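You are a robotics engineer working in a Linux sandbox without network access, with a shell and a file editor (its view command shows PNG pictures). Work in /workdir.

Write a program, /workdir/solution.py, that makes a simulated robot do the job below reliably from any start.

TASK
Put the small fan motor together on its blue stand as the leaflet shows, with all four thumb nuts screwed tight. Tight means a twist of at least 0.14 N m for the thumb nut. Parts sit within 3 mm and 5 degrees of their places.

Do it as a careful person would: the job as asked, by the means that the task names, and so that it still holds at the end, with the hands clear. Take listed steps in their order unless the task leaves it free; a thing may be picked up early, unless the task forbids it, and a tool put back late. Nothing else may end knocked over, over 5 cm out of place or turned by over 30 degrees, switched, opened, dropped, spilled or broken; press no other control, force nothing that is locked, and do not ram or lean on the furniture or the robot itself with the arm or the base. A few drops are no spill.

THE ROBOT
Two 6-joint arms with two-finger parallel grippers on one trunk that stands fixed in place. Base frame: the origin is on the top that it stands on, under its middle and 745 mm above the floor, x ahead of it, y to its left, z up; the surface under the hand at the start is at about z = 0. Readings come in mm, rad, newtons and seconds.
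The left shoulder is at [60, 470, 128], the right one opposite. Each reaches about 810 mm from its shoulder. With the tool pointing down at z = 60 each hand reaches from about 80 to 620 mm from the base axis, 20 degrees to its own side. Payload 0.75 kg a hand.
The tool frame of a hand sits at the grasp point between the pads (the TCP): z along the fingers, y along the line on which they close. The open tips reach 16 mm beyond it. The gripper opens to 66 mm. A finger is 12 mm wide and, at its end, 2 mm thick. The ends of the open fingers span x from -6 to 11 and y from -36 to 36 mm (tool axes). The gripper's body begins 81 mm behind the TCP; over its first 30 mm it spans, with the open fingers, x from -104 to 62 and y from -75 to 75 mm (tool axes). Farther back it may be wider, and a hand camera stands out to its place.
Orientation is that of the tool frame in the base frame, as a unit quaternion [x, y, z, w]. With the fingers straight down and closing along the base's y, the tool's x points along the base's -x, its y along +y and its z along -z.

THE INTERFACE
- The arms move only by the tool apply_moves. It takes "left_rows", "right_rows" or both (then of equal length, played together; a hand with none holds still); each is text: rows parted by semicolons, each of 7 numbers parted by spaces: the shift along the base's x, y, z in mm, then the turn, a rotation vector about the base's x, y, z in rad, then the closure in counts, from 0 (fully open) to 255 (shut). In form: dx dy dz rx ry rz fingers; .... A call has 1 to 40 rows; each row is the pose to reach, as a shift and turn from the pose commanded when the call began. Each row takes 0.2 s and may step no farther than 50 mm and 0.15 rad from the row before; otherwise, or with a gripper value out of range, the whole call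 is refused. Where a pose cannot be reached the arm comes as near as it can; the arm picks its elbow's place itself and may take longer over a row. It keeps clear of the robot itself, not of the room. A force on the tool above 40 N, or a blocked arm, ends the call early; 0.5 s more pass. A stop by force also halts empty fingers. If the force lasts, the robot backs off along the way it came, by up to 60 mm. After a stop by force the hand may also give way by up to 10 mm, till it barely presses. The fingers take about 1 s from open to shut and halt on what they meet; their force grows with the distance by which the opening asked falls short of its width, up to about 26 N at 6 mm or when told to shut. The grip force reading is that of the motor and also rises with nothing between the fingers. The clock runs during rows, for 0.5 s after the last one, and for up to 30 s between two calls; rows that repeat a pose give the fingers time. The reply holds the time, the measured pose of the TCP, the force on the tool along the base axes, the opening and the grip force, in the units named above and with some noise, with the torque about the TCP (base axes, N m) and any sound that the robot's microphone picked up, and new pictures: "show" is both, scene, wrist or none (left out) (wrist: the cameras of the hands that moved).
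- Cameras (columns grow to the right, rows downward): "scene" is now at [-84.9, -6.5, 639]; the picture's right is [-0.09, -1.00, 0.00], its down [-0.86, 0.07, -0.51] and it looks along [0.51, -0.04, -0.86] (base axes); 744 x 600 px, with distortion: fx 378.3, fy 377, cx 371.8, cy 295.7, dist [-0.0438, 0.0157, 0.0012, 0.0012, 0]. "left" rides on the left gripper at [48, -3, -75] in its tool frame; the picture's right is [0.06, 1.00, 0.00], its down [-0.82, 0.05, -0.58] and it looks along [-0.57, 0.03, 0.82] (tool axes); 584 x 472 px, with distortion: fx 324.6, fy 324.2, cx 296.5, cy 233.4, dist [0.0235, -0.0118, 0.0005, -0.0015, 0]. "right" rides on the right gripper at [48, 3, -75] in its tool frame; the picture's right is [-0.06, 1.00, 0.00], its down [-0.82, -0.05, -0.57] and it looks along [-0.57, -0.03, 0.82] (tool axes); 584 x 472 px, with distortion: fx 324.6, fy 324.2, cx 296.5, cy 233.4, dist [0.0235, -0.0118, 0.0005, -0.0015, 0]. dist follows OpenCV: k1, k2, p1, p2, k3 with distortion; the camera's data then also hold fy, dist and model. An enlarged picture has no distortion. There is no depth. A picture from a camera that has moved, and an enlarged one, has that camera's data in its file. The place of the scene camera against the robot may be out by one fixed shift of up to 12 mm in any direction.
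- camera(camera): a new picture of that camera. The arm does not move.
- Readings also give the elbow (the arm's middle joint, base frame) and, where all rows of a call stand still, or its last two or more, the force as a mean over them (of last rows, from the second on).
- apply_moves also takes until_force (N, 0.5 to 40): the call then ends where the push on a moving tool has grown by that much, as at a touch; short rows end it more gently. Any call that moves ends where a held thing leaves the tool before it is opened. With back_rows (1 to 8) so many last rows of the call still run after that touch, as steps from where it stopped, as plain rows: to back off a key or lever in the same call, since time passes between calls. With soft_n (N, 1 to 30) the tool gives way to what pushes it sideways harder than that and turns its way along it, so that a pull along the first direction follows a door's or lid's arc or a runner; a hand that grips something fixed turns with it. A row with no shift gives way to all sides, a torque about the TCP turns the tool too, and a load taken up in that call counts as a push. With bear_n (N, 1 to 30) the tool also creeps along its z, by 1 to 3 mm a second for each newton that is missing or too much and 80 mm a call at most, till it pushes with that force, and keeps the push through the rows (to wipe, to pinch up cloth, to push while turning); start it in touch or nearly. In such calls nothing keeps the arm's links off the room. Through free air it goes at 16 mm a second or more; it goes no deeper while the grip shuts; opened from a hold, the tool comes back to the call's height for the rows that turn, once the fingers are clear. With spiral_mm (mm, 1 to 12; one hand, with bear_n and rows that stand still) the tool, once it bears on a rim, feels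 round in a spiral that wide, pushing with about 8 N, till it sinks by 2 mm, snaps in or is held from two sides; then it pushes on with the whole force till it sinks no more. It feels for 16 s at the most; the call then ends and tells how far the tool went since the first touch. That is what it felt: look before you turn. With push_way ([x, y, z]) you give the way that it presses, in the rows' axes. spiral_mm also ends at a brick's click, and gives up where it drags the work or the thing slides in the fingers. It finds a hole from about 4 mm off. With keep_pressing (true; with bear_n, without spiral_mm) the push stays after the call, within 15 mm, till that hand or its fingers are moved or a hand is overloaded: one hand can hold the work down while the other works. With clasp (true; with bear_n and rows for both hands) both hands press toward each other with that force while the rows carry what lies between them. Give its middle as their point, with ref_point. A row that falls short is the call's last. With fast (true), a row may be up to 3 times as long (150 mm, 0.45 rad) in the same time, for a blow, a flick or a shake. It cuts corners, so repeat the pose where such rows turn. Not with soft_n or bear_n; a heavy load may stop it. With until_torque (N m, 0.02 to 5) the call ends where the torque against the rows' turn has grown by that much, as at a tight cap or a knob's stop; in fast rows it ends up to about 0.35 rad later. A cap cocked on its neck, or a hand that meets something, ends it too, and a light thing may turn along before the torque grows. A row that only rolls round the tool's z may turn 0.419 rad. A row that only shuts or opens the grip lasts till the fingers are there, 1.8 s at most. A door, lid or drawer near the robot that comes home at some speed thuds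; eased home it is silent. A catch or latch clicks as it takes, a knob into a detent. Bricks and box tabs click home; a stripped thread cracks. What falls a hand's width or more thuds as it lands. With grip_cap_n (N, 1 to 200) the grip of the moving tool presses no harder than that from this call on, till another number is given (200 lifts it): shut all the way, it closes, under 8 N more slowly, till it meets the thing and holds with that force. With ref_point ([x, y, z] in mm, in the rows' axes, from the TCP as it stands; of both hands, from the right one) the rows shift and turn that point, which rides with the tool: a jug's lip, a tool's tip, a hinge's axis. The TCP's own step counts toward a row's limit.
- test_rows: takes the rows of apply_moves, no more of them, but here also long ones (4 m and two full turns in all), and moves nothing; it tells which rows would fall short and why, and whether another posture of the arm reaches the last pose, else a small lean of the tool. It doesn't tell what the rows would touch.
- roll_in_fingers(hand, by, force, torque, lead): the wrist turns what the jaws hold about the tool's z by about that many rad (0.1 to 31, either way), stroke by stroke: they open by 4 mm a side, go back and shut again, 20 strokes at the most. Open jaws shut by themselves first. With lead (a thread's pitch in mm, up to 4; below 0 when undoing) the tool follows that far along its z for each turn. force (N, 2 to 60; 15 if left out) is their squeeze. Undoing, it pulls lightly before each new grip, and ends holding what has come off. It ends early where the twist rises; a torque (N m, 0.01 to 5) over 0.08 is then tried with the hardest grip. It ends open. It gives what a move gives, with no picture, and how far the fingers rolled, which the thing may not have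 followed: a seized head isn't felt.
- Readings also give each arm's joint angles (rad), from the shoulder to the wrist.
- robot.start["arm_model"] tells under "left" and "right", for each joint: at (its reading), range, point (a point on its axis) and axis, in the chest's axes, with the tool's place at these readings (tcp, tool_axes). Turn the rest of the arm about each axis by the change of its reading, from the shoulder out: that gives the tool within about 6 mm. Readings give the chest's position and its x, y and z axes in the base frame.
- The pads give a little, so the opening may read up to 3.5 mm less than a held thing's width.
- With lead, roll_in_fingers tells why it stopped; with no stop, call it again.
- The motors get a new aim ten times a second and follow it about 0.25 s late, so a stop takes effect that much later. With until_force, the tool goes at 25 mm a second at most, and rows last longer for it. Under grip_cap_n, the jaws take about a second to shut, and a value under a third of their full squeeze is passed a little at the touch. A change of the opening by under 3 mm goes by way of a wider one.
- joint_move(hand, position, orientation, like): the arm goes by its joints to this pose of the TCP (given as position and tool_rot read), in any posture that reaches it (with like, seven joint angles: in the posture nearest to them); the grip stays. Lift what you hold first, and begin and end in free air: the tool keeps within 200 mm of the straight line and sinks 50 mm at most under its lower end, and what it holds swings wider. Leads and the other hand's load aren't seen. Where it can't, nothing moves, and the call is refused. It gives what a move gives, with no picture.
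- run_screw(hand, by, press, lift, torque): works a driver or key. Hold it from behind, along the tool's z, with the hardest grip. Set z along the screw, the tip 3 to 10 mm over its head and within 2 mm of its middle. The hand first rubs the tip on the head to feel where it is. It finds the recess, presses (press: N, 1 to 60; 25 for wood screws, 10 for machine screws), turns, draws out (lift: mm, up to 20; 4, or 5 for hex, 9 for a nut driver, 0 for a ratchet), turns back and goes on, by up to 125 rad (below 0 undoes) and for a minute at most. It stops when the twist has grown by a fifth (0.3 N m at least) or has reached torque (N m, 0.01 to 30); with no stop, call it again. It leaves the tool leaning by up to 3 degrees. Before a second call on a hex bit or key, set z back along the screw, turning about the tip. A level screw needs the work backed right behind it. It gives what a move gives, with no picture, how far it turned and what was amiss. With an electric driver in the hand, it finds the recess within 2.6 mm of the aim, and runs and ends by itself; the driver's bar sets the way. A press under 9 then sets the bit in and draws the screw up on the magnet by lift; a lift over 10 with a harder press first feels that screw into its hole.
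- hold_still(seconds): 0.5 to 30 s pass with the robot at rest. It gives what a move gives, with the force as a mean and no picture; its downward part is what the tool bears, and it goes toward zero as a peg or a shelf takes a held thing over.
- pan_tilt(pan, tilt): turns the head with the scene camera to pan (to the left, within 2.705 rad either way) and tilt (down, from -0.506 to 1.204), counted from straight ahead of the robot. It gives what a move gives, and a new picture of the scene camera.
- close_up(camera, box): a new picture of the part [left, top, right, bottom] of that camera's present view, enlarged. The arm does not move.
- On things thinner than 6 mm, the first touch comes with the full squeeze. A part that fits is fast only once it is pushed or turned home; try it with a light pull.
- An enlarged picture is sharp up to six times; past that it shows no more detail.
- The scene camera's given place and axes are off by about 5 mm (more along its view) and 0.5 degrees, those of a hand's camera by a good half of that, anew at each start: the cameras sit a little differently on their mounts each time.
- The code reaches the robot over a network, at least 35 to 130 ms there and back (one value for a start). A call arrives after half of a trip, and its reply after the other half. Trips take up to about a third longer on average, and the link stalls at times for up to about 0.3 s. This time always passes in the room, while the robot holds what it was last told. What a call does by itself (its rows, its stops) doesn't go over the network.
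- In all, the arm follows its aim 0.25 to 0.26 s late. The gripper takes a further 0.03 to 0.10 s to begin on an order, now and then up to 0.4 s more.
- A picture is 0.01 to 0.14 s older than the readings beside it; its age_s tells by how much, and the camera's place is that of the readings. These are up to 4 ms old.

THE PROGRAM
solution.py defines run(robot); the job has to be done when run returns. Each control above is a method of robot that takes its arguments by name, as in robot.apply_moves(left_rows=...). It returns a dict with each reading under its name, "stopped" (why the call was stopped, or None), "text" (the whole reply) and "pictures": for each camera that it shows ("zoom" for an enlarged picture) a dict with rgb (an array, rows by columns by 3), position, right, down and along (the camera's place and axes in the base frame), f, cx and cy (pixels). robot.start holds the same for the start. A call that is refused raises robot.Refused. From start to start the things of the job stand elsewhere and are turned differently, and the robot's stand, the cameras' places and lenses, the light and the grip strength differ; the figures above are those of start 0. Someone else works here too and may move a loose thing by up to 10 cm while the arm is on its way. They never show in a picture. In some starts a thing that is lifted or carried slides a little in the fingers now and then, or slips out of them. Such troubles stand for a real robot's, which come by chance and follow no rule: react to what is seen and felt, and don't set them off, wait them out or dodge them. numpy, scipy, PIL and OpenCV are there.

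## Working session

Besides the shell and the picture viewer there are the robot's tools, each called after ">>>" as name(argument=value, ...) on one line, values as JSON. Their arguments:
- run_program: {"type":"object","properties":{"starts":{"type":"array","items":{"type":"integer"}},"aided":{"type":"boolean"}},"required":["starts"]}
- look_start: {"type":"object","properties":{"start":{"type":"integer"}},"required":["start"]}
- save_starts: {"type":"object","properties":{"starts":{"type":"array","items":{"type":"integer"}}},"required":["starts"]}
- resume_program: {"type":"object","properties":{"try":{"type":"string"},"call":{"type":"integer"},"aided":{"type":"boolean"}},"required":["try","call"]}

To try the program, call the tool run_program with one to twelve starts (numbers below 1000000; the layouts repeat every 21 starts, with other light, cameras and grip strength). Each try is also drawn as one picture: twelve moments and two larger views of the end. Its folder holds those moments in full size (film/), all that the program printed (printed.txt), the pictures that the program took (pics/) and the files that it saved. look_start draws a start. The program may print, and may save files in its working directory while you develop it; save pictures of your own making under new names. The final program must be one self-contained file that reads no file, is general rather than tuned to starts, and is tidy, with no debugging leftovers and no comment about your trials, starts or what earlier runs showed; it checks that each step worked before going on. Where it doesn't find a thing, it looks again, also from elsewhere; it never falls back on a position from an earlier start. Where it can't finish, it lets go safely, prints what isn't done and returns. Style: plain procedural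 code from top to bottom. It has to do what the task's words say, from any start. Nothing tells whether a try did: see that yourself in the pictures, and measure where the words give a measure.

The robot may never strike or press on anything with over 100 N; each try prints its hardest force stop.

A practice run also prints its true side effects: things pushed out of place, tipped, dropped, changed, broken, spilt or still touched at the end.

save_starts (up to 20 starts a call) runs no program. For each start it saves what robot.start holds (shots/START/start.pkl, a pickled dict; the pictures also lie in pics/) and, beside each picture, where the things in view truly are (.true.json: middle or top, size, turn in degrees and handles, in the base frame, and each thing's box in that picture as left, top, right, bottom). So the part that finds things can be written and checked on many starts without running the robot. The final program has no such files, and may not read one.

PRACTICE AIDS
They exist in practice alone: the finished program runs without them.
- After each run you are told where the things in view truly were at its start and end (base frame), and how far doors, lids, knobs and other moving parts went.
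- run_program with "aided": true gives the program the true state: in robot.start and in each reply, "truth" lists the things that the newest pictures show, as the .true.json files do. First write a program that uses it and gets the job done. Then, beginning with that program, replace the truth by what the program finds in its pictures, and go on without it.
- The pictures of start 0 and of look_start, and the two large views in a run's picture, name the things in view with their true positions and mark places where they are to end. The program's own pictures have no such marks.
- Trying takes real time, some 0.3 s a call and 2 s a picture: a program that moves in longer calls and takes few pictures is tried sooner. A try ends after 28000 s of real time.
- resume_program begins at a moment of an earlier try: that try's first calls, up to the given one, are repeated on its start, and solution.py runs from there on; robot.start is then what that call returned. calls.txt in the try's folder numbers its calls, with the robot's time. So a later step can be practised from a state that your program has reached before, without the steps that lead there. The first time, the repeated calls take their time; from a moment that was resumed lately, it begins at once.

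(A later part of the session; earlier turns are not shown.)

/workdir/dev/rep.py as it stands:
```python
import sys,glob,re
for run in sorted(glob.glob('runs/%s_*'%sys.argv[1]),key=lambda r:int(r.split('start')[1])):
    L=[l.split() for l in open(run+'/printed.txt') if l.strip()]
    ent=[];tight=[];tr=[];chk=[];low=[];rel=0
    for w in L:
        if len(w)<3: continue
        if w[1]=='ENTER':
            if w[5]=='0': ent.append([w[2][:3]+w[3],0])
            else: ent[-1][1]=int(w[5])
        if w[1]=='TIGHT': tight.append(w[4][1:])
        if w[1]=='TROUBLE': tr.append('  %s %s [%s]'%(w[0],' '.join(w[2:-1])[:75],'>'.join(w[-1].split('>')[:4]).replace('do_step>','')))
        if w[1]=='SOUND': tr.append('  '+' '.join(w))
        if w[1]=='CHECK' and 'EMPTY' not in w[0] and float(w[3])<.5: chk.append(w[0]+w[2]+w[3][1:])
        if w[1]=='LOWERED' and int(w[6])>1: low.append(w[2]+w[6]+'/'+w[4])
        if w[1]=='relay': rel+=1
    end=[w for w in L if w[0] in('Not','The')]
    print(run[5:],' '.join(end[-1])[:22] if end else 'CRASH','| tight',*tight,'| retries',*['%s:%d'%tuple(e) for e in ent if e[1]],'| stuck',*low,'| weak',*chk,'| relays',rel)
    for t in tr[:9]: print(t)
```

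>>> run_program(starts=[375,347,404,341,402,353,371,307,352,322,355,382])

```text
start 375: the program ran to its end; ended at 2077 s after 1503 calls; force stops 0; side effects: none; picture: runs/043_start375/film.png
truly, at the start (base frame, mm): bronze bush middle [188.0, -234.0, 7.0], turned 47.0 degrees; felt oil ring middle [422.0, 337.0, 10.0], turned 107.0 degrees; bronze bush middle [389.0, 287.0, 16.0], turned 85.0 degrees; felt oil ring middle [591.0, 251.0, 5.0], turned -5.0 degrees; copper wound stator middle [201.0, 33.0, 18.0], turned -44.0 degrees; rotor middle [506.0, -271.0, 59.0], turned 54.0 degrees; shaft spacer middle [238.0, 292.0, 14.0], turned -117.0 degrees; end bell middle [267.0, 227.0, 18.0], turned -40.0 degrees; round vented cover middle [332.0, -162.0, 22.0], turned -130.0 degrees; thumb nut middle [400.0, -328.0, 11.0], turned 142.0 degrees; thumb nut middle [426.0, -76.0, 20.0], turned 95.0 degrees; thumb nut middle [394.0, 154.0, 20.0], turned 48.0 degrees; thumb nut middle [437.0, -148.0, 20.0], turned 178.0 degrees; motor stand middle [353.0, 20.0, 68.0], turned -90.0 degrees; motor parts board middle [363.0, 20.0, 13.0], turned -90.0 degrees; motor leaflet middle [622.0, 3.0, 133.0], turned -92.0 degrees
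truly, at the end (base frame, mm): felt oil ring middle [357.0, 17.0, 109.0], turned 116.0 degrees; bronze bush middle [357.0, 17.0, 108.0], turned 26.0 degrees; felt oil ring middle [356.0, 16.0, 52.0], turned -56.0 degrees; copper wound stator middle [357.0, 16.0, 77.0], turned -94.0 degrees; rotor middle [357.0, 17.0, 103.0], turned 94.0 degrees; end bell middle [357.0, 17.0, 96.0], turned -94.0 degrees; round vented cover middle [357.0, 16.0, 118.0], turned -94.0 degrees; thumb nut middle [331.0, -6.0, 130.0], turned -6.0 degrees; thumb nut middle [334.0, 42.0, 130.0], turned -141.0 degrees; thumb nut middle [379.0, -9.0, 130.0], turned -95.0 degrees; thumb nut middle [382.0, 39.0, 130.0], turned -86.0 degrees; yellow t-shirt middle [311.0, 558.0, 32.0], its own corners (two of the hem, then the upper outer ends) [[290.0, 615.0, 1.0], [337.0, 565.0, 1.0], [301.0, 452.0, 4.0], [275.0, 530.0, 1.0]], the middle of its top edge [278.0, 543.0, 59.0], 18% lying open

start 347: the program ran to its end; ended at 1702 s after 1359 calls; force stops 0; side effects: none; picture: runs/043_start347/film.png
truly, at the start (base frame, mm): bronze bush middle [179.0, 163.0, 7.0], turned 151.0 degrees; felt oil ring middle [255.0, 190.0, 14.0], turned -166.0 degrees; bronze bush middle [233.0, 238.0, 16.0], turned 6.0 degrees; felt oil ring middle [246.0, -58.0, 14.0], turned 10.0 degrees; copper wound stator middle [419.0, 307.0, 26.0], turned -92.0 degrees; rotor middle [231.0, 49.0, 68.0], turned -4.0 degrees; shaft spacer middle [399.0, 199.0, 14.0], turned 28.0 degrees; end bell middle [242.0, 389.0, 9.0], turned -83.0 degrees; round vented cover middle [424.0, -308.0, 19.0], turned 93.0 degrees; thumb nut middle [310.0, -272.0, 20.0], turned -158.0 degrees; thumb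 nut middle [459.0, 91.0, 20.0], turned 153.0 degrees; thumb nut middle [285.0, -229.0, 20.0], turned -30.0 degrees; thumb nut middle [176.0, -33.0, 11.0], turned 75.0 degrees; motor stand middle [353.0, 20.0, 68.0], turned -90.0 degrees; motor parts board middle [363.0, 20.0, 13.0], turned -90.0 degrees; motor leaflet middle [631.0, -15.0, 133.0], turned -89.0 degrees
truly, at the end (base frame, mm): copper wound stator middle [353.0, 20.0, 77.0], turned 180.0 degrees; rotor middle [353.0, 20.0, 103.0], turned -23.0 degrees; shaft spacer middle [353.0, 20.0, 92.0], turned -2.0 degrees; end bell middle [353.0, 20.0, 96.0], turned 180.0 degrees; round vented cover middle [353.0, 20.0, 118.0], turned 180.0 degrees; thumb nut middle [377.0, -4.0, 130.0], turned -29.0 degrees; thumb nut middle [377.0, 44.0, 130.0], turned -130.0 degrees; thumb nut middle [329.0, -4.0, 130.0], turned 111.0 degrees; thumb nut middle [329.0, 44.0, 130.0], turned -141.0 degrees; yellow t-shirt middle [311.0, 558.0, 32.0], its own corners (two of the hem, then the upper outer ends) [[290.0, 615.0, 1.0], [337.0, 565.0, 1.0], [301.0, 452.0, 4.0], [275.0, 530.0, 1.0]], the middle of its top edge [278.0, 543.0, 59.0], 18% lying open; green shorts middle [600.0, 515.0, 31.0], its own corners (two of the hem, then the upper outer ends) [[638.0, 484.0, 1.0], [675.0, 581.0, 2.0], [484.0, 580.0, 2.0], [559.0, 461.0, 2.0]], the middle of its top edge [500.0, 428.0, 1.0], 22% lying open

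start 404: the program ran to its end; ended at 1766 s after 1321 calls; force stops 0; side effects: none; picture: runs/043_start404/film.png
truly, at the start (base frame, mm): bronze bush middle [169.0, 144.0, 7.0], turned -13.0 degrees; felt oil ring middle [245.0, -4.0, 14.0], turned -105.0 degrees; bronze bush middle [281.0, 307.0, 16.0], turned -161.0 degrees; felt oil ring middle [364.0, 195.0, 14.0], turned 46.0 degrees; copper wound stator middle [371.0, 435.0, 17.0], turned -35.0 degrees; rotor middle [462.0, 26.0, 68.0], turned 63.0 degrees; shaft spacer middle [208.0, 365.0, 5.0], turned -4.0 degrees; end bell middle [249.0, 194.0, 18.0], turned -110.0 degrees; round vented cover middle [330.0, -249.0, 19.0], turned -68.0 degrees; thumb nut middle [164.0, -133.0, 11.0], turned -5.0 degrees; thumb nut middle [418.0, -279.0, 11.0], turned 118.0 degrees; thumb nut middle [485.0, 118.0, 20.0], turned -167.0 degrees; thumb nut middle [160.0, -56.0, 11.0], turned -77.0 degrees; motor stand middle [353.0, 70.0, 68.0], turned -90.0 degrees; motor parts board middle [363.0, 70.0, 13.0], turned -90.0 degrees; yellow t-shirt middle [311.0, 608.0, 32.0], its own corners (two of the hem, then the upper outer ends) [[290.0, 665.0, 1.0], [337.0, 615.0, 1.0], [301.0, 502.0, 4.0], [275.0, 580.0, 1.0]], the middle of its top edge [278.0, 593.0, 59.0], 18% lying open
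truly, at the end (base frame, mm): felt oil ring middle [353.0, 70.0, 109.0], turned -107.0 degrees; bronze bush middle [353.0, 70.0, 108.0], turned -149.0 degrees; felt oil ring middle [353.0, 70.0, 52.0], turned 74.0 degrees; copper wound stator middle [353.0, 70.0, 77.0], turned -90.0 degrees; rotor middle [353.0, 70.0, 103.0], turned 46.0 degrees; end bell middle [353.0, 70.0, 96.0], turned 180.0 degrees; round vented cover middle [354.0, 70.0, 118.0], turned 90.0 degrees; thumb nut middle [329.0, 46.0, 130.0], turned 134.0 degrees; thumb nut middle [378.0, 94.0, 130.0], turned -46.0 degrees; thumb nut middle [377.0, 46.0, 130.0], turned -32.0 degrees; thumb nut middle [330.0, 94.0, 130.0], turned 60.0 degrees; yellow t-shirt middle [311.0, 608.0, 32.0], its own corners (two of the hem, then the upper outer ends) [[290.0, 665.0, 1.0], [337.0, 615.0, 1.0], [301.0, 502.0, 4.0], [275.0, 580.0, 1.0]], the middle of its top edge [278.0, 593.0, 59.0], 18% lying open

start 341: the program ran to its end; ended at 1598 s after 1193 calls; force stops 0; side effects: none; picture: runs/043_start341/film.png
truly, at the start (base frame, mm): bronze bush middle [169.0, 144.0, 7.0], turned -13.0 degrees; felt oil ring middle [245.0, -4.0, 14.0], turned -105.0 degrees; bronze bush middle [281.0, 307.0, 16.0], turned -161.0 degrees; felt oil ring middle [364.0, 195.0, 14.0], turned 46.0 degrees; copper wound stator middle [371.0, 435.0, 17.0], turned -35.0 degrees; rotor middle [462.0, 26.0, 68.0], turned 63.0 degrees; shaft spacer middle [208.0, 365.0, 5.0], turned -4.0 degrees; end bell middle [249.0, 194.0, 18.0], turned -110.0 degrees; round vented cover middle [330.0, -249.0, 19.0], turned -68.0 degrees; thumb nut middle [164.0, -133.0, 11.0], turned -5.0 degrees; thumb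 nut middle [418.0, -279.0, 11.0], turned 118.0 degrees; thumb nut middle [485.0, 118.0, 20.0], turned -167.0 degrees; thumb nut middle [160.0, -56.0, 11.0], turned -77.0 degrees; motor stand middle [353.0, 70.0, 68.0], turned -90.0 degrees; motor parts board middle [363.0, 70.0, 13.0], turned -90.0 degrees; yellow t-shirt middle [311.0, 608.0, 32.0], its own corners (two of the hem, then the upper outer ends) [[290.0, 665.0, 1.0], [337.0, 615.0, 1.0], [301.0, 502.0, 4.0], [275.0, 580.0, 1.0]], the middle of its top edge [278.0, 593.0, 59.0], 18% lying open
truly, at the end (base frame, mm): bronze bush middle [353.0, 70.0, 108.0], turned -148.0 degrees; felt oil ring middle [353.0, 70.0, 52.0], turned -104.0 degrees; copper wound stator middle [353.0, 70.0, 77.0], turned -90.0 degrees; rotor middle [353.0, 70.0, 103.0], turned 49.0 degrees; end bell middle [353.0, 70.0, 96.0], turned 180.0 degrees; round vented cover middle [353.0, 69.0, 118.0], turned 90.0 degrees; thumb nut middle [329.0, 46.0, 130.0], turned 61.0 degrees; thumb nut middle [377.0, 94.0, 130.0], turned -42.0 degrees; thumb nut middle [377.0, 46.0, 130.0], turned -33.0 degrees; thumb nut middle [329.0, 94.0, 130.0], turned 59.0 degrees; yellow t-shirt middle [311.0, 608.0, 32.0], its own corners (two of the hem, then the upper outer ends) [[290.0, 665.0, 1.0], [337.0, 615.0, 1.0], [301.0, 502.0, 4.0], [275.0, 580.0, 1.0]], the middle of its top edge [278.0, 593.0, 59.0], 18% lying open

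start 402: the program ran to its end; ended at 1571 s after 1172 calls; force stops 0; side effects: none; picture: runs/043_start402/film.png
truly, at the start (base frame, mm): bronze bush middle [169.0, 96.0, 7.0], turned -70.0 degrees; felt oil ring middle [169.0, 155.0, 5.0], turned -114.0 degrees; bronze bush middle [141.0, 18.0, 7.0], turned -38.0 degrees; felt oil ring middle [441.0, -84.0, 14.0], turned 45.0 degrees; copper wound stator middle [421.0, 250.0, 26.0], turned 68.0 degrees; rotor middle [268.0, 102.0, 68.0], turned 98.0 degrees; shaft spacer middle [287.0, 355.0, 5.0], turned 65.0 degrees; end bell middle [509.0, 282.0, 14.0], turned 167.0 degrees; round vented cover middle [403.0, -210.0, 22.0], turned -179.0 degrees; thumb nut middle [261.0, -267.0, 20.0], turned -146.0 degrees; thumb nut middle [383.0, -130.0, 20.0], turned -62.0 degrees; thumb nut middle [483.0, 92.0, 20.0], turned -160.0 degrees; thumb nut middle [360.0, -81.0, 20.0], turned 46.0 degrees; motor stand middle [353.0, 20.0, 68.0], turned -90.0 degrees; motor parts board middle [363.0, 20.0, 13.0], turned -90.0 degrees; motor leaflet middle [616.0, 3.0, 133.0], turned -91.0 degrees
truly, at the end (base frame, mm): felt oil ring middle [353.0, 20.0, 109.0], turned 0.0 degrees; copper wound stator middle [353.0, 20.0, 77.0], turned 0.0 degrees; rotor middle [353.0, 20.0, 103.0], turned 98.0 degrees; shaft spacer middle [353.0, 20.0, 92.0], turned -10.0 degrees; end bell middle [353.0, 20.0, 96.0], turned 90.0 degrees; round vented cover middle [353.0, 20.0, 118.0], turned 180.0 degrees; thumb nut middle [377.0, 44.0, 130.0], turned 23.0 degrees; thumb nut middle [329.0, -4.0, 130.0], turned 75.0 degrees; thumb nut middle [329.0, 44.0, 130.0], turned -36.0 degrees; thumb nut middle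 [377.0, -4.0, 130.0], turned 162.0 degrees; yellow t-shirt middle [311.0, 558.0, 32.0], its own corners (two of the hem, then the upper outer ends) [[290.0, 615.0, 1.0], [337.0, 565.0, 1.0], [301.0, 452.0, 4.0], [275.0, 530.0, 1.0]], the middle of its top edge [278.0, 543.0, 59.0], 18% lying open; green shorts middle [601.0, 514.0, 31.0], its own corners (two of the hem, then the upper outer ends) [[638.0, 483.0, 1.0], [675.0, 580.0, 2.0], [484.0, 580.0, 2.0], [559.0, 461.0, 2.0]], the middle of its top edge [500.0, 428.0, 1.0], 22% lying open

start 353: the program ran to its end; ended at 1818 s after 1310 calls; force stops 0; side effects: none; picture: runs/043_start353/film.png
truly, at the start (base frame, mm): bronze bush middle [310.0, 210.0, 16.0], turned -63.0 degrees; felt oil ring middle [357.0, 339.0, 14.0], turned 106.0 degrees; bronze bush middle [106.0, 52.0, 7.0], turned -25.0 degrees; felt oil ring middle [360.0, 187.0, 14.0], turned -149.0 degrees; copper wound stator middle [242.0, 183.0, 26.0], turned 30.0 degrees; rotor middle [450.0, -140.0, 68.0], turned 164.0 degrees; shaft spacer middle [253.0, 409.0, 5.0], turned -124.0 degrees; end bell middle [360.0, 443.0, 9.0], turned -175.0 degrees; round vented cover middle [337.0, -242.0, 20.0], turned -76.0 degrees; thumb nut middle [378.0, -65.0, 20.0], turned 13.0 degrees; thumb nut middle [428.0, -217.0, 20.0], turned 124.0 degrees; thumb nut middle [263.0, 51.0, 20.0], turned -118.0 degrees; thumb nut middle [267.0, 3.0, 20.0], turned -133.0 degrees; motor stand middle [353.0, 70.0, 68.0], turned -90.0 degrees; motor parts board middle [363.0, 70.0, 13.0], turned -90.0 degrees; yellow t-shirt middle [311.0, 608.0, 32.0], its own corners (two of the hem, then the upper outer ends) [[290.0, 665.0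, 1.0], [337.0, 615.0, 1.0], [301.0, 502.0, 4.0], [275.0, 580.0, 1.0]], the middle of its top edge [278.0, 593.0, 59.0], 18% lying open
truly, at the end (base frame, mm): felt oil ring middle [353.0, 69.0, 109.0], turned 120.0 degrees; felt oil ring middle [353.0, 69.0, 52.0], turned 60.0 degrees; copper wound stator middle [353.0, 69.0, 77.0], turned 0.0 degrees; rotor middle [353.0, 70.0, 103.0], turned -179.0 degrees; end bell middle [353.0, 69.0, 96.0], turned 180.0 degrees; round vented cover middle [353.0, 69.0, 118.0], turned 0.0 degrees; thumb nut middle [330.0, 46.0, 130.0], turned 171.0 degrees; thumb nut middle [378.0, 93.0, 130.0], turned -34.0 degrees; thumb nut middle [378.0, 45.0, 130.0], turned 2.0 degrees; thumb nut middle [330.0, 94.0, 130.0], turned 115.0 degrees; yellow t-shirt middle [311.0, 608.0, 32.0], its own corners (two of the hem, then the upper outer ends) [[290.0, 665.0, 1.0], [337.0, 615.0, 1.0], [301.0, 502.0, 4.0], [275.0, 580.0, 1.0]], the middle of its top edge [278.0, 593.0, 59.0], 18% lying open

start 371: the program ran to its end; ended at 1608 s after 1140 calls; force stops 0; side effects: none; picture: runs/043_start371/film.png
truly, at the start (base frame, mm): bronze bush middle [345.0, 243.0, 16.0], turned 174.0 degrees; felt oil ring middle [266.0, 307.0, 14.0], turned -147.0 degrees; bronze bush middle [456.0, 188.0, 16.0], turned -142.0 degrees; felt oil ring middle [357.0, -33.0, 14.0], turned -153.0 degrees; copper wound stator middle [149.0, 28.0, 17.0], turned 105.0 degrees; rotor middle [343.0, -140.0, 68.0], turned -173.0 degrees; shaft spacer middle [199.0, 160.0, 5.0], turned 20.0 degrees; end bell middle [473.0, 371.0, 14.0], turned 44.0 degrees; round vented cover middle [475.0, -252.0, 18.0], turned 44.0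 degrees; thumb nut middle [260.0, 4.0, 20.0], turned -81.0 degrees; thumb nut middle [234.0, -38.0, 20.0], turned -118.0 degrees; thumb nut middle [246.0, 196.0, 20.0], turned -41.0 degrees; thumb nut middle [105.0, -55.0, 11.0], turned 55.0 degrees; motor stand middle [353.0, 70.0, 68.0], turned -90.0 degrees; motor parts board middle [363.0, 70.0, 13.0], turned -90.0 degrees; motor leaflet middle [617.0, 79.0, 133.0], turned -91.0 degrees
truly, at the end (base frame, mm): bronze bush middle [353.0, 70.0, 108.0], turned 173.0 degrees; felt oil ring middle [353.0, 71.0, 52.0], turned 59.0 degrees; bronze bush middle [353.0, 70.0, 50.0], turned 148.0 degrees; felt oil ring middle [353.0, 70.0, 109.0], turned 177.0 degrees; copper wound stator middle [353.0, 70.0, 77.0], turned 90.0 degrees; rotor middle [353.0, 70.0, 103.0], turned -158.0 degrees; end bell middle [353.0, 70.0, 96.0], turned -90.0 degrees; round vented cover middle [353.0, 70.0, 118.0], turned 180.0 degrees; thumb nut middle [377.0, 46.0, 130.0], turned 97.0 degrees; thumb nut middle [329.0, 46.0, 130.0], turned 34.0 degrees; thumb nut middle [377.0, 94.0, 130.0], turned 130.0 degrees; thumb nut middle [329.0, 94.0, 130.0], turned -162.0 degrees; yellow t-shirt middle [311.0, 608.0, 32.0], its own corners (two of the hem, then the upper outer ends) [[290.0, 665.0, 1.0], [337.0, 615.0, 1.0], [301.0, 502.0, 4.0], [275.0, 580.0, 1.0]], the middle of its top edge [278.0, 593.0, 59.0], 18% lying open

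start 307: the program ran to its end; ended at 1911 s after 1380 calls; force stops 0; side effects: none; picture: runs/043_start307/film.png
truly, at the start (base frame, mm): bronze bush middle [276.0, -30.0, 16.0], turned 114.0 degrees; felt oil ring middle [452.0, -20.0, 14.0], turned 21.0 degrees; bronze bush middle [259.0, 160.0, 16.0], turned -57.0 degrees; felt oil ring middle [469.0, 106.0, 14.0], turned -167.0 degrees; copper wound stator middle [408.0, 203.0, 26.0], turned -15.0 degrees; rotor middle [448.0, -178.0, 68.0], turned 171.0 degrees; shaft spacer middle [385.0, 316.0, 14.0], turned -9.0 degrees; end bell middle [143.0, 87.0, 9.0], turned 64.0 degrees; round vented cover middle [470.0, -274.0, 22.0], turned -16.0 degrees; thumb nut middle [312.0, -97.0, 20.0], turned -18.0 degrees; thumb nut middle [445.0, -65.0, 20.0], turned 109.0 degrees; thumb nut middle [235.0, -256.0, 20.0], turned 4.0 degrees; thumb nut middle [153.0, -46.0, 11.0], turned 74.0 degrees; motor stand middle [353.0, 20.0, 68.0], turned -90.0 degrees; motor parts board middle [363.0, 20.0, 13.0], turned -90.0 degrees; motor leaflet middle [627.0, 31.0, 133.0], turned -89.0 degrees
truly, at the end (base frame, mm): felt oil ring middle [354.0, 18.0, 52.0], turned 148.0 degrees; copper wound stator middle [354.0, 17.0, 77.0], turned -92.0 degrees; rotor middle [354.0, 17.0, 103.0], turned -158.0 degrees; shaft spacer middle [354.0, 17.0, 92.0], turned -60.0 degrees; end bell middle [354.0, 17.0, 96.0], turned 88.0 degrees; round vented cover middle [354.0, 17.0, 118.0], turned -2.0 degrees; thumb nut middle [377.0, -7.0, 130.0], turned 36.0 degrees; thumb nut middle [379.0, 41.0, 130.0], turned -62.0 degrees; thumb nut middle [329.0, -5.0, 130.0], turned 138.0 degrees; thumb nut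 middle [331.0, 43.0, 130.0], turned -162.0 degrees; yellow t-shirt middle [311.0, 558.0, 32.0], its own corners (two of the hem, then the upper outer ends) [[290.0, 615.0, 1.0], [337.0, 565.0, 1.0], [301.0, 452.0, 4.0], [275.0, 530.0, 1.0]], the middle of its top edge [278.0, 543.0, 59.0], 18% lying open; green shorts middle [600.0, 515.0, 31.0], its own corners (two of the hem, then the upper outer ends) [[638.0, 484.0, 1.0], [675.0, 581.0, 2.0], [484.0, 580.0, 2.0], [559.0, 461.0, 2.0]], the middle of its top edge [500.0, 428.0, 1.0], 22% lying open

start 352: the program ran to its end; ended at 1976 s after 1395 calls; force stops 0; side effects: none; picture: runs/043_start352/film.png
truly, at the start (base frame, mm): bronze bush middle [263.0, 396.0, 7.0], turned -180.0 degrees; felt oil ring middle [329.0, 186.0, 14.0], turned -161.0 degrees; bronze bush middle [145.0, 111.0, 7.0], turned -67.0 degrees; felt oil ring middle [305.0, 351.0, 14.0], turned 52.0 degrees; copper wound stator middle [536.0, 352.0, 17.0], turned 39.0 degrees; rotor middle [403.0, 60.0, 68.0], turned -28.0 degrees; shaft spacer middle [326.0, 302.0, 14.0], turned -147.0 degrees; end bell middle [195.0, 303.0, 18.0], turned 65.0 degrees; round vented cover middle [319.0, -266.0, 18.0], turned 16.0 degrees; thumb nut middle [122.0, 147.0, 9.0], turned -39.0 degrees; thumb nut middle [425.0, -57.0, 20.0], turned 130.0 degrees; thumb nut middle [214.0, 74.0, 20.0], turned 19.0 degrees; thumb nut middle [224.0, -151.0, 20.0], turned 1.0 degrees; yellow t-shirt middle [261.0, 608.0, 32.0], its own corners (two of the hem, then the upper outer ends) [[240.0, 665.0, 1.0], [287.0, 615.0, 1.0], [251.0, 502.0, 4.0], [225.0, 580.0, 1.0]], the middle of its top edge [228.0, 593.0, 59.0], 18% lying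 open; green shorts middle [551.0, 564.0, 31.0], its own corners (two of the hem, then the upper outer ends) [[588.0, 533.0, 1.0], [625.0, 630.0, 2.0], [434.0, 630.0, 2.0], [509.0, 511.0, 2.0]], the middle of its top edge [450.0, 478.0, 1.0], 22% lying open
truly, at the end (base frame, mm): bronze bush middle [304.0, 70.0, 108.0], turned -15.0 degrees; felt oil ring middle [304.0, 70.0, 52.0], turned 49.0 degrees; felt oil ring middle [304.0, 70.0, 109.0], turned 66.0 degrees; copper wound stator middle [304.0, 70.0, 77.0], turned 90.0 degrees; rotor middle [304.0, 70.0, 103.0], turned -28.0 degrees; shaft spacer middle [304.0, 70.0, 92.0], turned -129.0 degrees; end bell middle [304.0, 70.0, 96.0], turned 0.0 degrees; round vented cover middle [304.0, 70.0, 118.0], turned 90.0 degrees; thumb nut middle [328.0, 94.0, 130.0], turned -59.0 degrees; thumb nut middle [328.0, 46.0, 130.0], turned -121.0 degrees; thumb nut middle [280.0, 94.0, 130.0], turned 112.0 degrees; thumb nut middle [280.0, 46.0, 130.0], turned 156.0 degrees; yellow t-shirt middle [261.0, 608.0, 32.0], its own corners (two of the hem, then the upper outer ends) [[240.0, 665.0, 1.0], [287.0, 615.0, 1.0], [251.0, 502.0, 4.0], [225.0, 580.0, 1.0]], the middle of its top edge [228.0, 593.0, 59.0], 18% lying open; green shorts middle [551.0, 564.0, 31.0], its own corners (two of the hem, then the upper outer ends) [[588.0, 533.0, 1.0], [625.0, 630.0, 2.0], [434.0, 630.0, 2.0], [509.0, 511.0, 2.0]], the middle of its top edge [450.0, 478.0, 1.0], 22% lying open

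start 322: the program ran to its end; ended at 2002 s after 1498 calls; force stops 0; side effects: none; picture: runs/043_start322/film.png
truly, at the start (base frame, mm): bronze bush middle [177.0, 214.0, 7.0], turned 26.0 degrees; felt oil ring middle [248.0, 140.0, 14.0], turned -74.0 degrees; bronze bush middle [386.0, 411.0, 7.0], turned 135.0 degrees; felt oil ring middle [180.0, 170.0, 5.0], turned 110.0 degrees; copper wound stator middle [549.0, 288.0, 17.0], turned 135.0 degrees; rotor middle [181.0, -83.0, 59.0], turned -174.0 degrees; shaft spacer middle [264.0, 39.0, 14.0], turned -37.0 degrees; end bell middle [396.0, 318.0, 14.0], turned 10.0 degrees; round vented cover middle [406.0, -243.0, 22.0], turned -22.0 degrees; thumb nut middle [216.0, -115.0, 9.0], turned 107.0 degrees; thumb nut middle [170.0, -231.0, 11.0], turned -26.0 degrees; thumb nut middle [246.0, -221.0, 20.0], turned 81.0 degrees; thumb nut middle [321.0, -265.0, 20.0], turned 104.0 degrees; motor stand middle [353.0, 20.0, 68.0], turned -90.0 degrees; motor parts board middle [363.0, 20.0, 13.0], turned -90.0 degrees; motor leaflet middle [616.0, 0.0, 133.0], turned -89.0 degrees
truly, at the end (base frame, mm): felt oil ring middle [354.0, 19.0, 52.0], turned 78.0 degrees; bronze bush middle [354.0, 18.0, 108.0], turned 118.0 degrees; copper wound stator middle [354.0, 18.0, 77.0], turned 178.0 degrees; rotor middle [354.0, 18.0, 103.0], turned 171.0 degrees; shaft spacer middle [355.0, 18.0, 92.0], turned -24.0 degrees; end bell middle [354.0, 18.0, 96.0], turned -92.0 degrees; round vented cover middle [354.0, 19.0, 118.0], turned -2.0 degrees; thumb nut middle [377.0, -6.0, 130.0], turned -8.0 degrees; thumb nut middle [329.0, -5.0, 130.0], turned 94.0 degrees; thumb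 nut middle [331.0, 43.0, 130.0], turned -117.0 degrees; thumb nut middle [379.0, 42.0, 130.0], turned -59.0 degrees; yellow t-shirt middle [311.0, 558.0, 32.0], its own corners (two of the hem, then the upper outer ends) [[290.0, 615.0, 1.0], [337.0, 565.0, 1.0], [301.0, 452.0, 4.0], [275.0, 530.0, 1.0]], the middle of its top edge [278.0, 543.0, 59.0], 18% lying open; green shorts middle [601.0, 514.0, 31.0], its own corners (two of the hem, then the upper outer ends) [[638.0, 483.0, 1.0], [675.0, 580.0, 2.0], [484.0, 580.0, 2.0], [559.0, 461.0, 2.0]], the middle of its top edge [500.0, 428.0, 1.0], 22% lying open

start 355: the program ran to its end; ended at 1928 s after 1418 calls; force stops 0; side effects: none; picture: runs/043_start355/film.png
truly, at the start (base frame, mm): bronze bush middle [434.0, 236.0, 16.0], turned -167.0 degrees; felt oil ring middle [356.0, 245.0, 14.0], turned -114.0 degrees; bronze bush middle [368.0, -28.0, 16.0], turned 175.0 degrees; felt oil ring middle [237.0, 386.0, 10.0], turned 29.0 degrees; copper wound stator middle [546.0, 346.0, 17.0], turned 99.0 degrees; rotor middle [431.0, -129.0, 68.0], turned 75.0 degrees; shaft spacer middle [220.0, 189.0, 8.0], turned 125.0 degrees; end bell middle [260.0, 286.0, 18.0], turned -127.0 degrees; round vented cover middle [396.0, -257.0, 18.0], turned -108.0 degrees; thumb nut middle [544.0, -232.0, 11.0], turned -24.0 degrees; thumb nut middle [195.0, 30.0, 11.0], turned -136.0 degrees; thumb nut middle [269.0, -218.0, 20.0], turned -57.0 degrees; thumb nut middle [244.0, 96.0, 20.0], turned -27.0 degrees; motor stand middle [353.0, 70.0, 68.0], turned -90.0 degrees; motor parts board middle [363.0, 70.0, 13.0], turned -90.0 degrees; motor leaflet middle [611.0, 76.0, 133.0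], turned -90.0 degrees
truly, at the end (base frame, mm): bronze bush middle [354.0, 70.0, 108.0], turned 165.0 degrees; felt oil ring middle [353.0, 69.0, 109.0], turned -99.0 degrees; bronze bush middle [354.0, 70.0, 50.0], turned 121.0 degrees; copper wound stator middle [354.0, 70.0, 77.0], turned 89.0 degrees; rotor middle [354.0, 70.0, 103.0], turned 92.0 degrees; end bell middle [354.0, 70.0, 96.0], turned 179.0 degrees; round vented cover middle [354.0, 70.0, 118.0], turned 0.0 degrees; thumb nut middle [378.0, 45.0, 130.0], turned 164.0 degrees; thumb nut middle [330.0, 94.0, 130.0], turned 6.0 degrees; thumb nut middle [330.0, 46.0, 130.0], turned 94.0 degrees; thumb nut middle [378.0, 93.0, 130.0], turned -156.0 degrees; yellow t-shirt middle [311.0, 608.0, 32.0], its own corners (two of the hem, then the upper outer ends) [[290.0, 665.0, 1.0], [337.0, 615.0, 1.0], [301.0, 502.0, 4.0], [275.0, 580.0, 1.0]], the middle of its top edge [278.0, 593.0, 59.0], 18% lying open

start 382: the program ran to its end; ended at 1763 s after 1284 calls; force stops 0; side effects: none; picture: runs/043_start382/film.png
truly, at the start (base frame, mm): bronze bush middle [229.0, 35.0, 16.0], turned 130.0 degrees; felt oil ring middle [479.0, 254.0, 14.0], turned -85.0 degrees; bronze bush middle [321.0, 285.0, 16.0], turned -17.0 degrees; felt oil ring middle [458.0, 37.0, 14.0], turned 138.0 degrees; copper wound stator middle [350.0, -67.0, 26.0], turned 140.0 degrees; rotor middle [475.0, 150.0, 68.0], turned -95.0 degrees; shaft spacer middle [181.0, 209.0, 5.0], turned 142.0 degrees; end bell middle [320.0, 406.0, 14.0], turned 1.0 degrees; round vented cover middle [510.0, -215.0, 18.0], turned 52.0 degrees; thumb nut middle [334.0, -220.0, 20.0], turned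 0.0 degrees; thumb nut middle [195.0, -124.0, 11.0], turned 86.0 degrees; thumb nut middle [264.0, 148.0, 20.0], turned -123.0 degrees; thumb nut middle [282.0, -99.0, 20.0], turned -24.0 degrees; motor stand middle [353.0, 70.0, 68.0], turned -90.0 degrees; motor parts board middle [363.0, 70.0, 13.0], turned -90.0 degrees; motor leaflet middle [615.0, 91.0, 133.0], turned -89.0 degrees
truly, at the end (base frame, mm): felt oil ring middle [353.0, 70.0, 109.0], turned -95.0 degrees; bronze bush middle [353.0, 70.0, 108.0], turned -15.0 degrees; felt oil ring middle [353.0, 70.0, 52.0], turned 90.0 degrees; copper wound stator middle [353.0, 70.0, 77.0], turned 90.0 degrees; rotor middle [354.0, 70.0, 103.0], turned -112.0 degrees; end bell middle [353.0, 70.0, 96.0], turned -90.0 degrees; round vented cover middle [354.0, 70.0, 118.0], turned 90.0 degrees; thumb nut middle [329.0, 46.0, 130.0], turned 168.0 degrees; thumb nut middle [377.0, 46.0, 130.0], turned -134.0 degrees; thumb nut middle [329.0, 94.0, 130.0], turned 15.0 degrees; thumb nut middle [377.0, 94.0, 130.0], turned 146.0 degrees; yellow t-shirt middle [311.0, 608.0, 32.0], its own corners (two of the hem, then the upper outer ends) [[290.0, 665.0, 1.0], [337.0, 615.0, 1.0], [301.0, 502.0, 4.0], [275.0, 580.0, 1.0]], the middle of its top edge [278.0, 593.0, 59.0], 18% lying open
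```

```bash
cd /workdir && python3 dev/rep.py 043 | head -150
```

```text
043_start307 The motor is together  | tight .200 .200 .200 .200 | retries bus96:1 | stuck | weak | relays 4
  1188.5 SOUND heard: thud
  1188.5 stopped in row 11 (left hand): the held thing left the tool; the commanded  [work>put_on>travel]
  1233.3 stopped in row 19 (right hand): the held thing left the tool; the commanded [work>set_down>travel]
043_start322 The motor is together  | tight .200 .171 .187 .200 | retries | stuck | weak | relays 3
  587.1 SOUND heard: thud
  587.1 stopped in row 12 (left hand): the held thing left the tool; the commanded  [work>put_on>travel]
  1893.3 the fingers don't get round a nut [work>put_on>screw]
043_start341 The motor is together  | tight .200 .200 .200 .200 | retries bus38:1 | stuck | weak | relays 2
  1355.4 the nut is not where it was seen [work>inspect]
043_start347 The motor is together  | tight .164 .174 .173 .152 | retries | stuck | weak | relays 0
043_start352 The motor is together  | tight .200 .200 .200 .200 | retries bus38:1 | stuck cover2/1.5 | weak | relays 4
  593.9 the fingers don't get round the bush [work>pick>reach_round]
  1657.0 the nut is not where it was seen [work>inspect]
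043_start353 The motor is together  | tight .200 .200 .200 .200 | retries bus38:2 | stuck | weak | relays 3
  960.2 the nut has moved [work>pick>reach_round]
043_start355 The motor is together  | tight .169 .167 .174 .200 | retries bus38:1 | stuck | weak | relays 2
043_start371 The motor is together  | tight .200 .200 .200 .200 | retries rot51:1 | stuck | weak | relays 0
043_start375 The motor is together  | tight .200 .200 .200 .200 | retries bus96:1 | stuck | weak | relays 3
  104.4 stopped in row 7 (right hand): the held thing left the tool; the commanded  [work>put_on>enter]
  131.6 the ring has moved [work>pick>reach_round]
  718.6 SOUND heard: thud
  718.6 stopped in row 11 (left hand): the held thing left the tool; the commanded  [work>put_on>travel]
  758.3 stopped in row 14 (right hand): the held thing left the tool; the commanded [work>put_on>travel]
  794.5 stopped in row 8 (right hand): the held thing left the tool; the commanded  [work>put_on>travel]
043_start382 The motor is together  | tight .200 .200 .200 .200 | retries bus38:2 | stuck | weak | relays 3
043_start402 The motor is together  | tight .200 .200 .200 .200 | retries bus38:1 | stuck | weak | relays 1
043_start404 The motor is together  | tight .200 .200 .200 .200 | retries bus38:1 | stuck | weak | relays 2
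  1504.9 the nut is not where it was seen [work>inspect]
```

```bash
cd /workdir && ls; ls src dev; cat build.py; cat lg; wc -l src/*
```

```text
build.py
dev
lg
mont.py
pics
runs
shots
solution.py
src
start0
view
dev:
cal.pkl
chk.py
col.pkl
dims.py
drop_test.py
extreme.py
fing.py
fp_test.py
k0.py
lay.py
lib.py
lint.py
m0.py
m1.py
nutlog.py
perch_test.py
plan_test.py
rec_test.py
rep.py
replay.py
short.py
sub.py
sur2.py
sur3.py
sur4.py
sur_test.py
t1.py
t2.py
t3.py
t4.py
t5.py
t6.py
tr.py
tw.py
x0.py
x1.py
x2.py
x3.py
x4.py
z.py

src:
a_base.py
b_shapes.py
c_parts.py
d_fit.py
e_kin.py
f_arm.py
g_look.py
h_room.py
i_plan.py
j_know.py
k_motor.py
l_pick.py
m_put.py
n_nut.py
p_survey.py
y_run.py
import sys,glob,re
# python3 build.py [extra dev file] ; "final" strips DEV lines
s=''.join(open(f).read() for f in sorted(glob.glob('/workdir/src/[a-y]_*.py')))
for a in sys.argv[1:]:
    if a=='final': s=''.join(l for l in s.splitlines(True) if '# DEV' not in l)
    elif '=' in a: s+='\n'+a+'\n'
    else: s+='\n'+open(a).read()
open('/workdir/solution.py','w').write(s.rstrip()+'\n')
compile(s,'solution.py','exec')
#!/bin/bash
# lg run start from to [exclude-regex]
awk -v a=$3 -v b=$4 '$1+0>=a && $1+0<=b' runs/$1_start$2/printed.txt | grep -v -E "^ *[0-9.]+ +(${5:-zzz})" | sed -E 's/ +/ /g; s/\[ /[/g; s/bias \[[^]]*\] //' | cut -c1-${W:-130}
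    78 src/a_base.py
   120 src/b_shapes.py
    95 src/c_parts.py
   173 src/d_fit.py
    37 src/e_kin.py
   253 src/f_arm.py
    78 src/g_look.py
   133 src/h_room.py
   208 src/i_plan.py
    96 src/j_know.py
    84 src/k_motor.py
   126 src/l_pick.py
    77 src/m_put.py
   113 src/n_nut.py
   310 src/p_survey.py
    94 src/y_run.py
  2075 total
```

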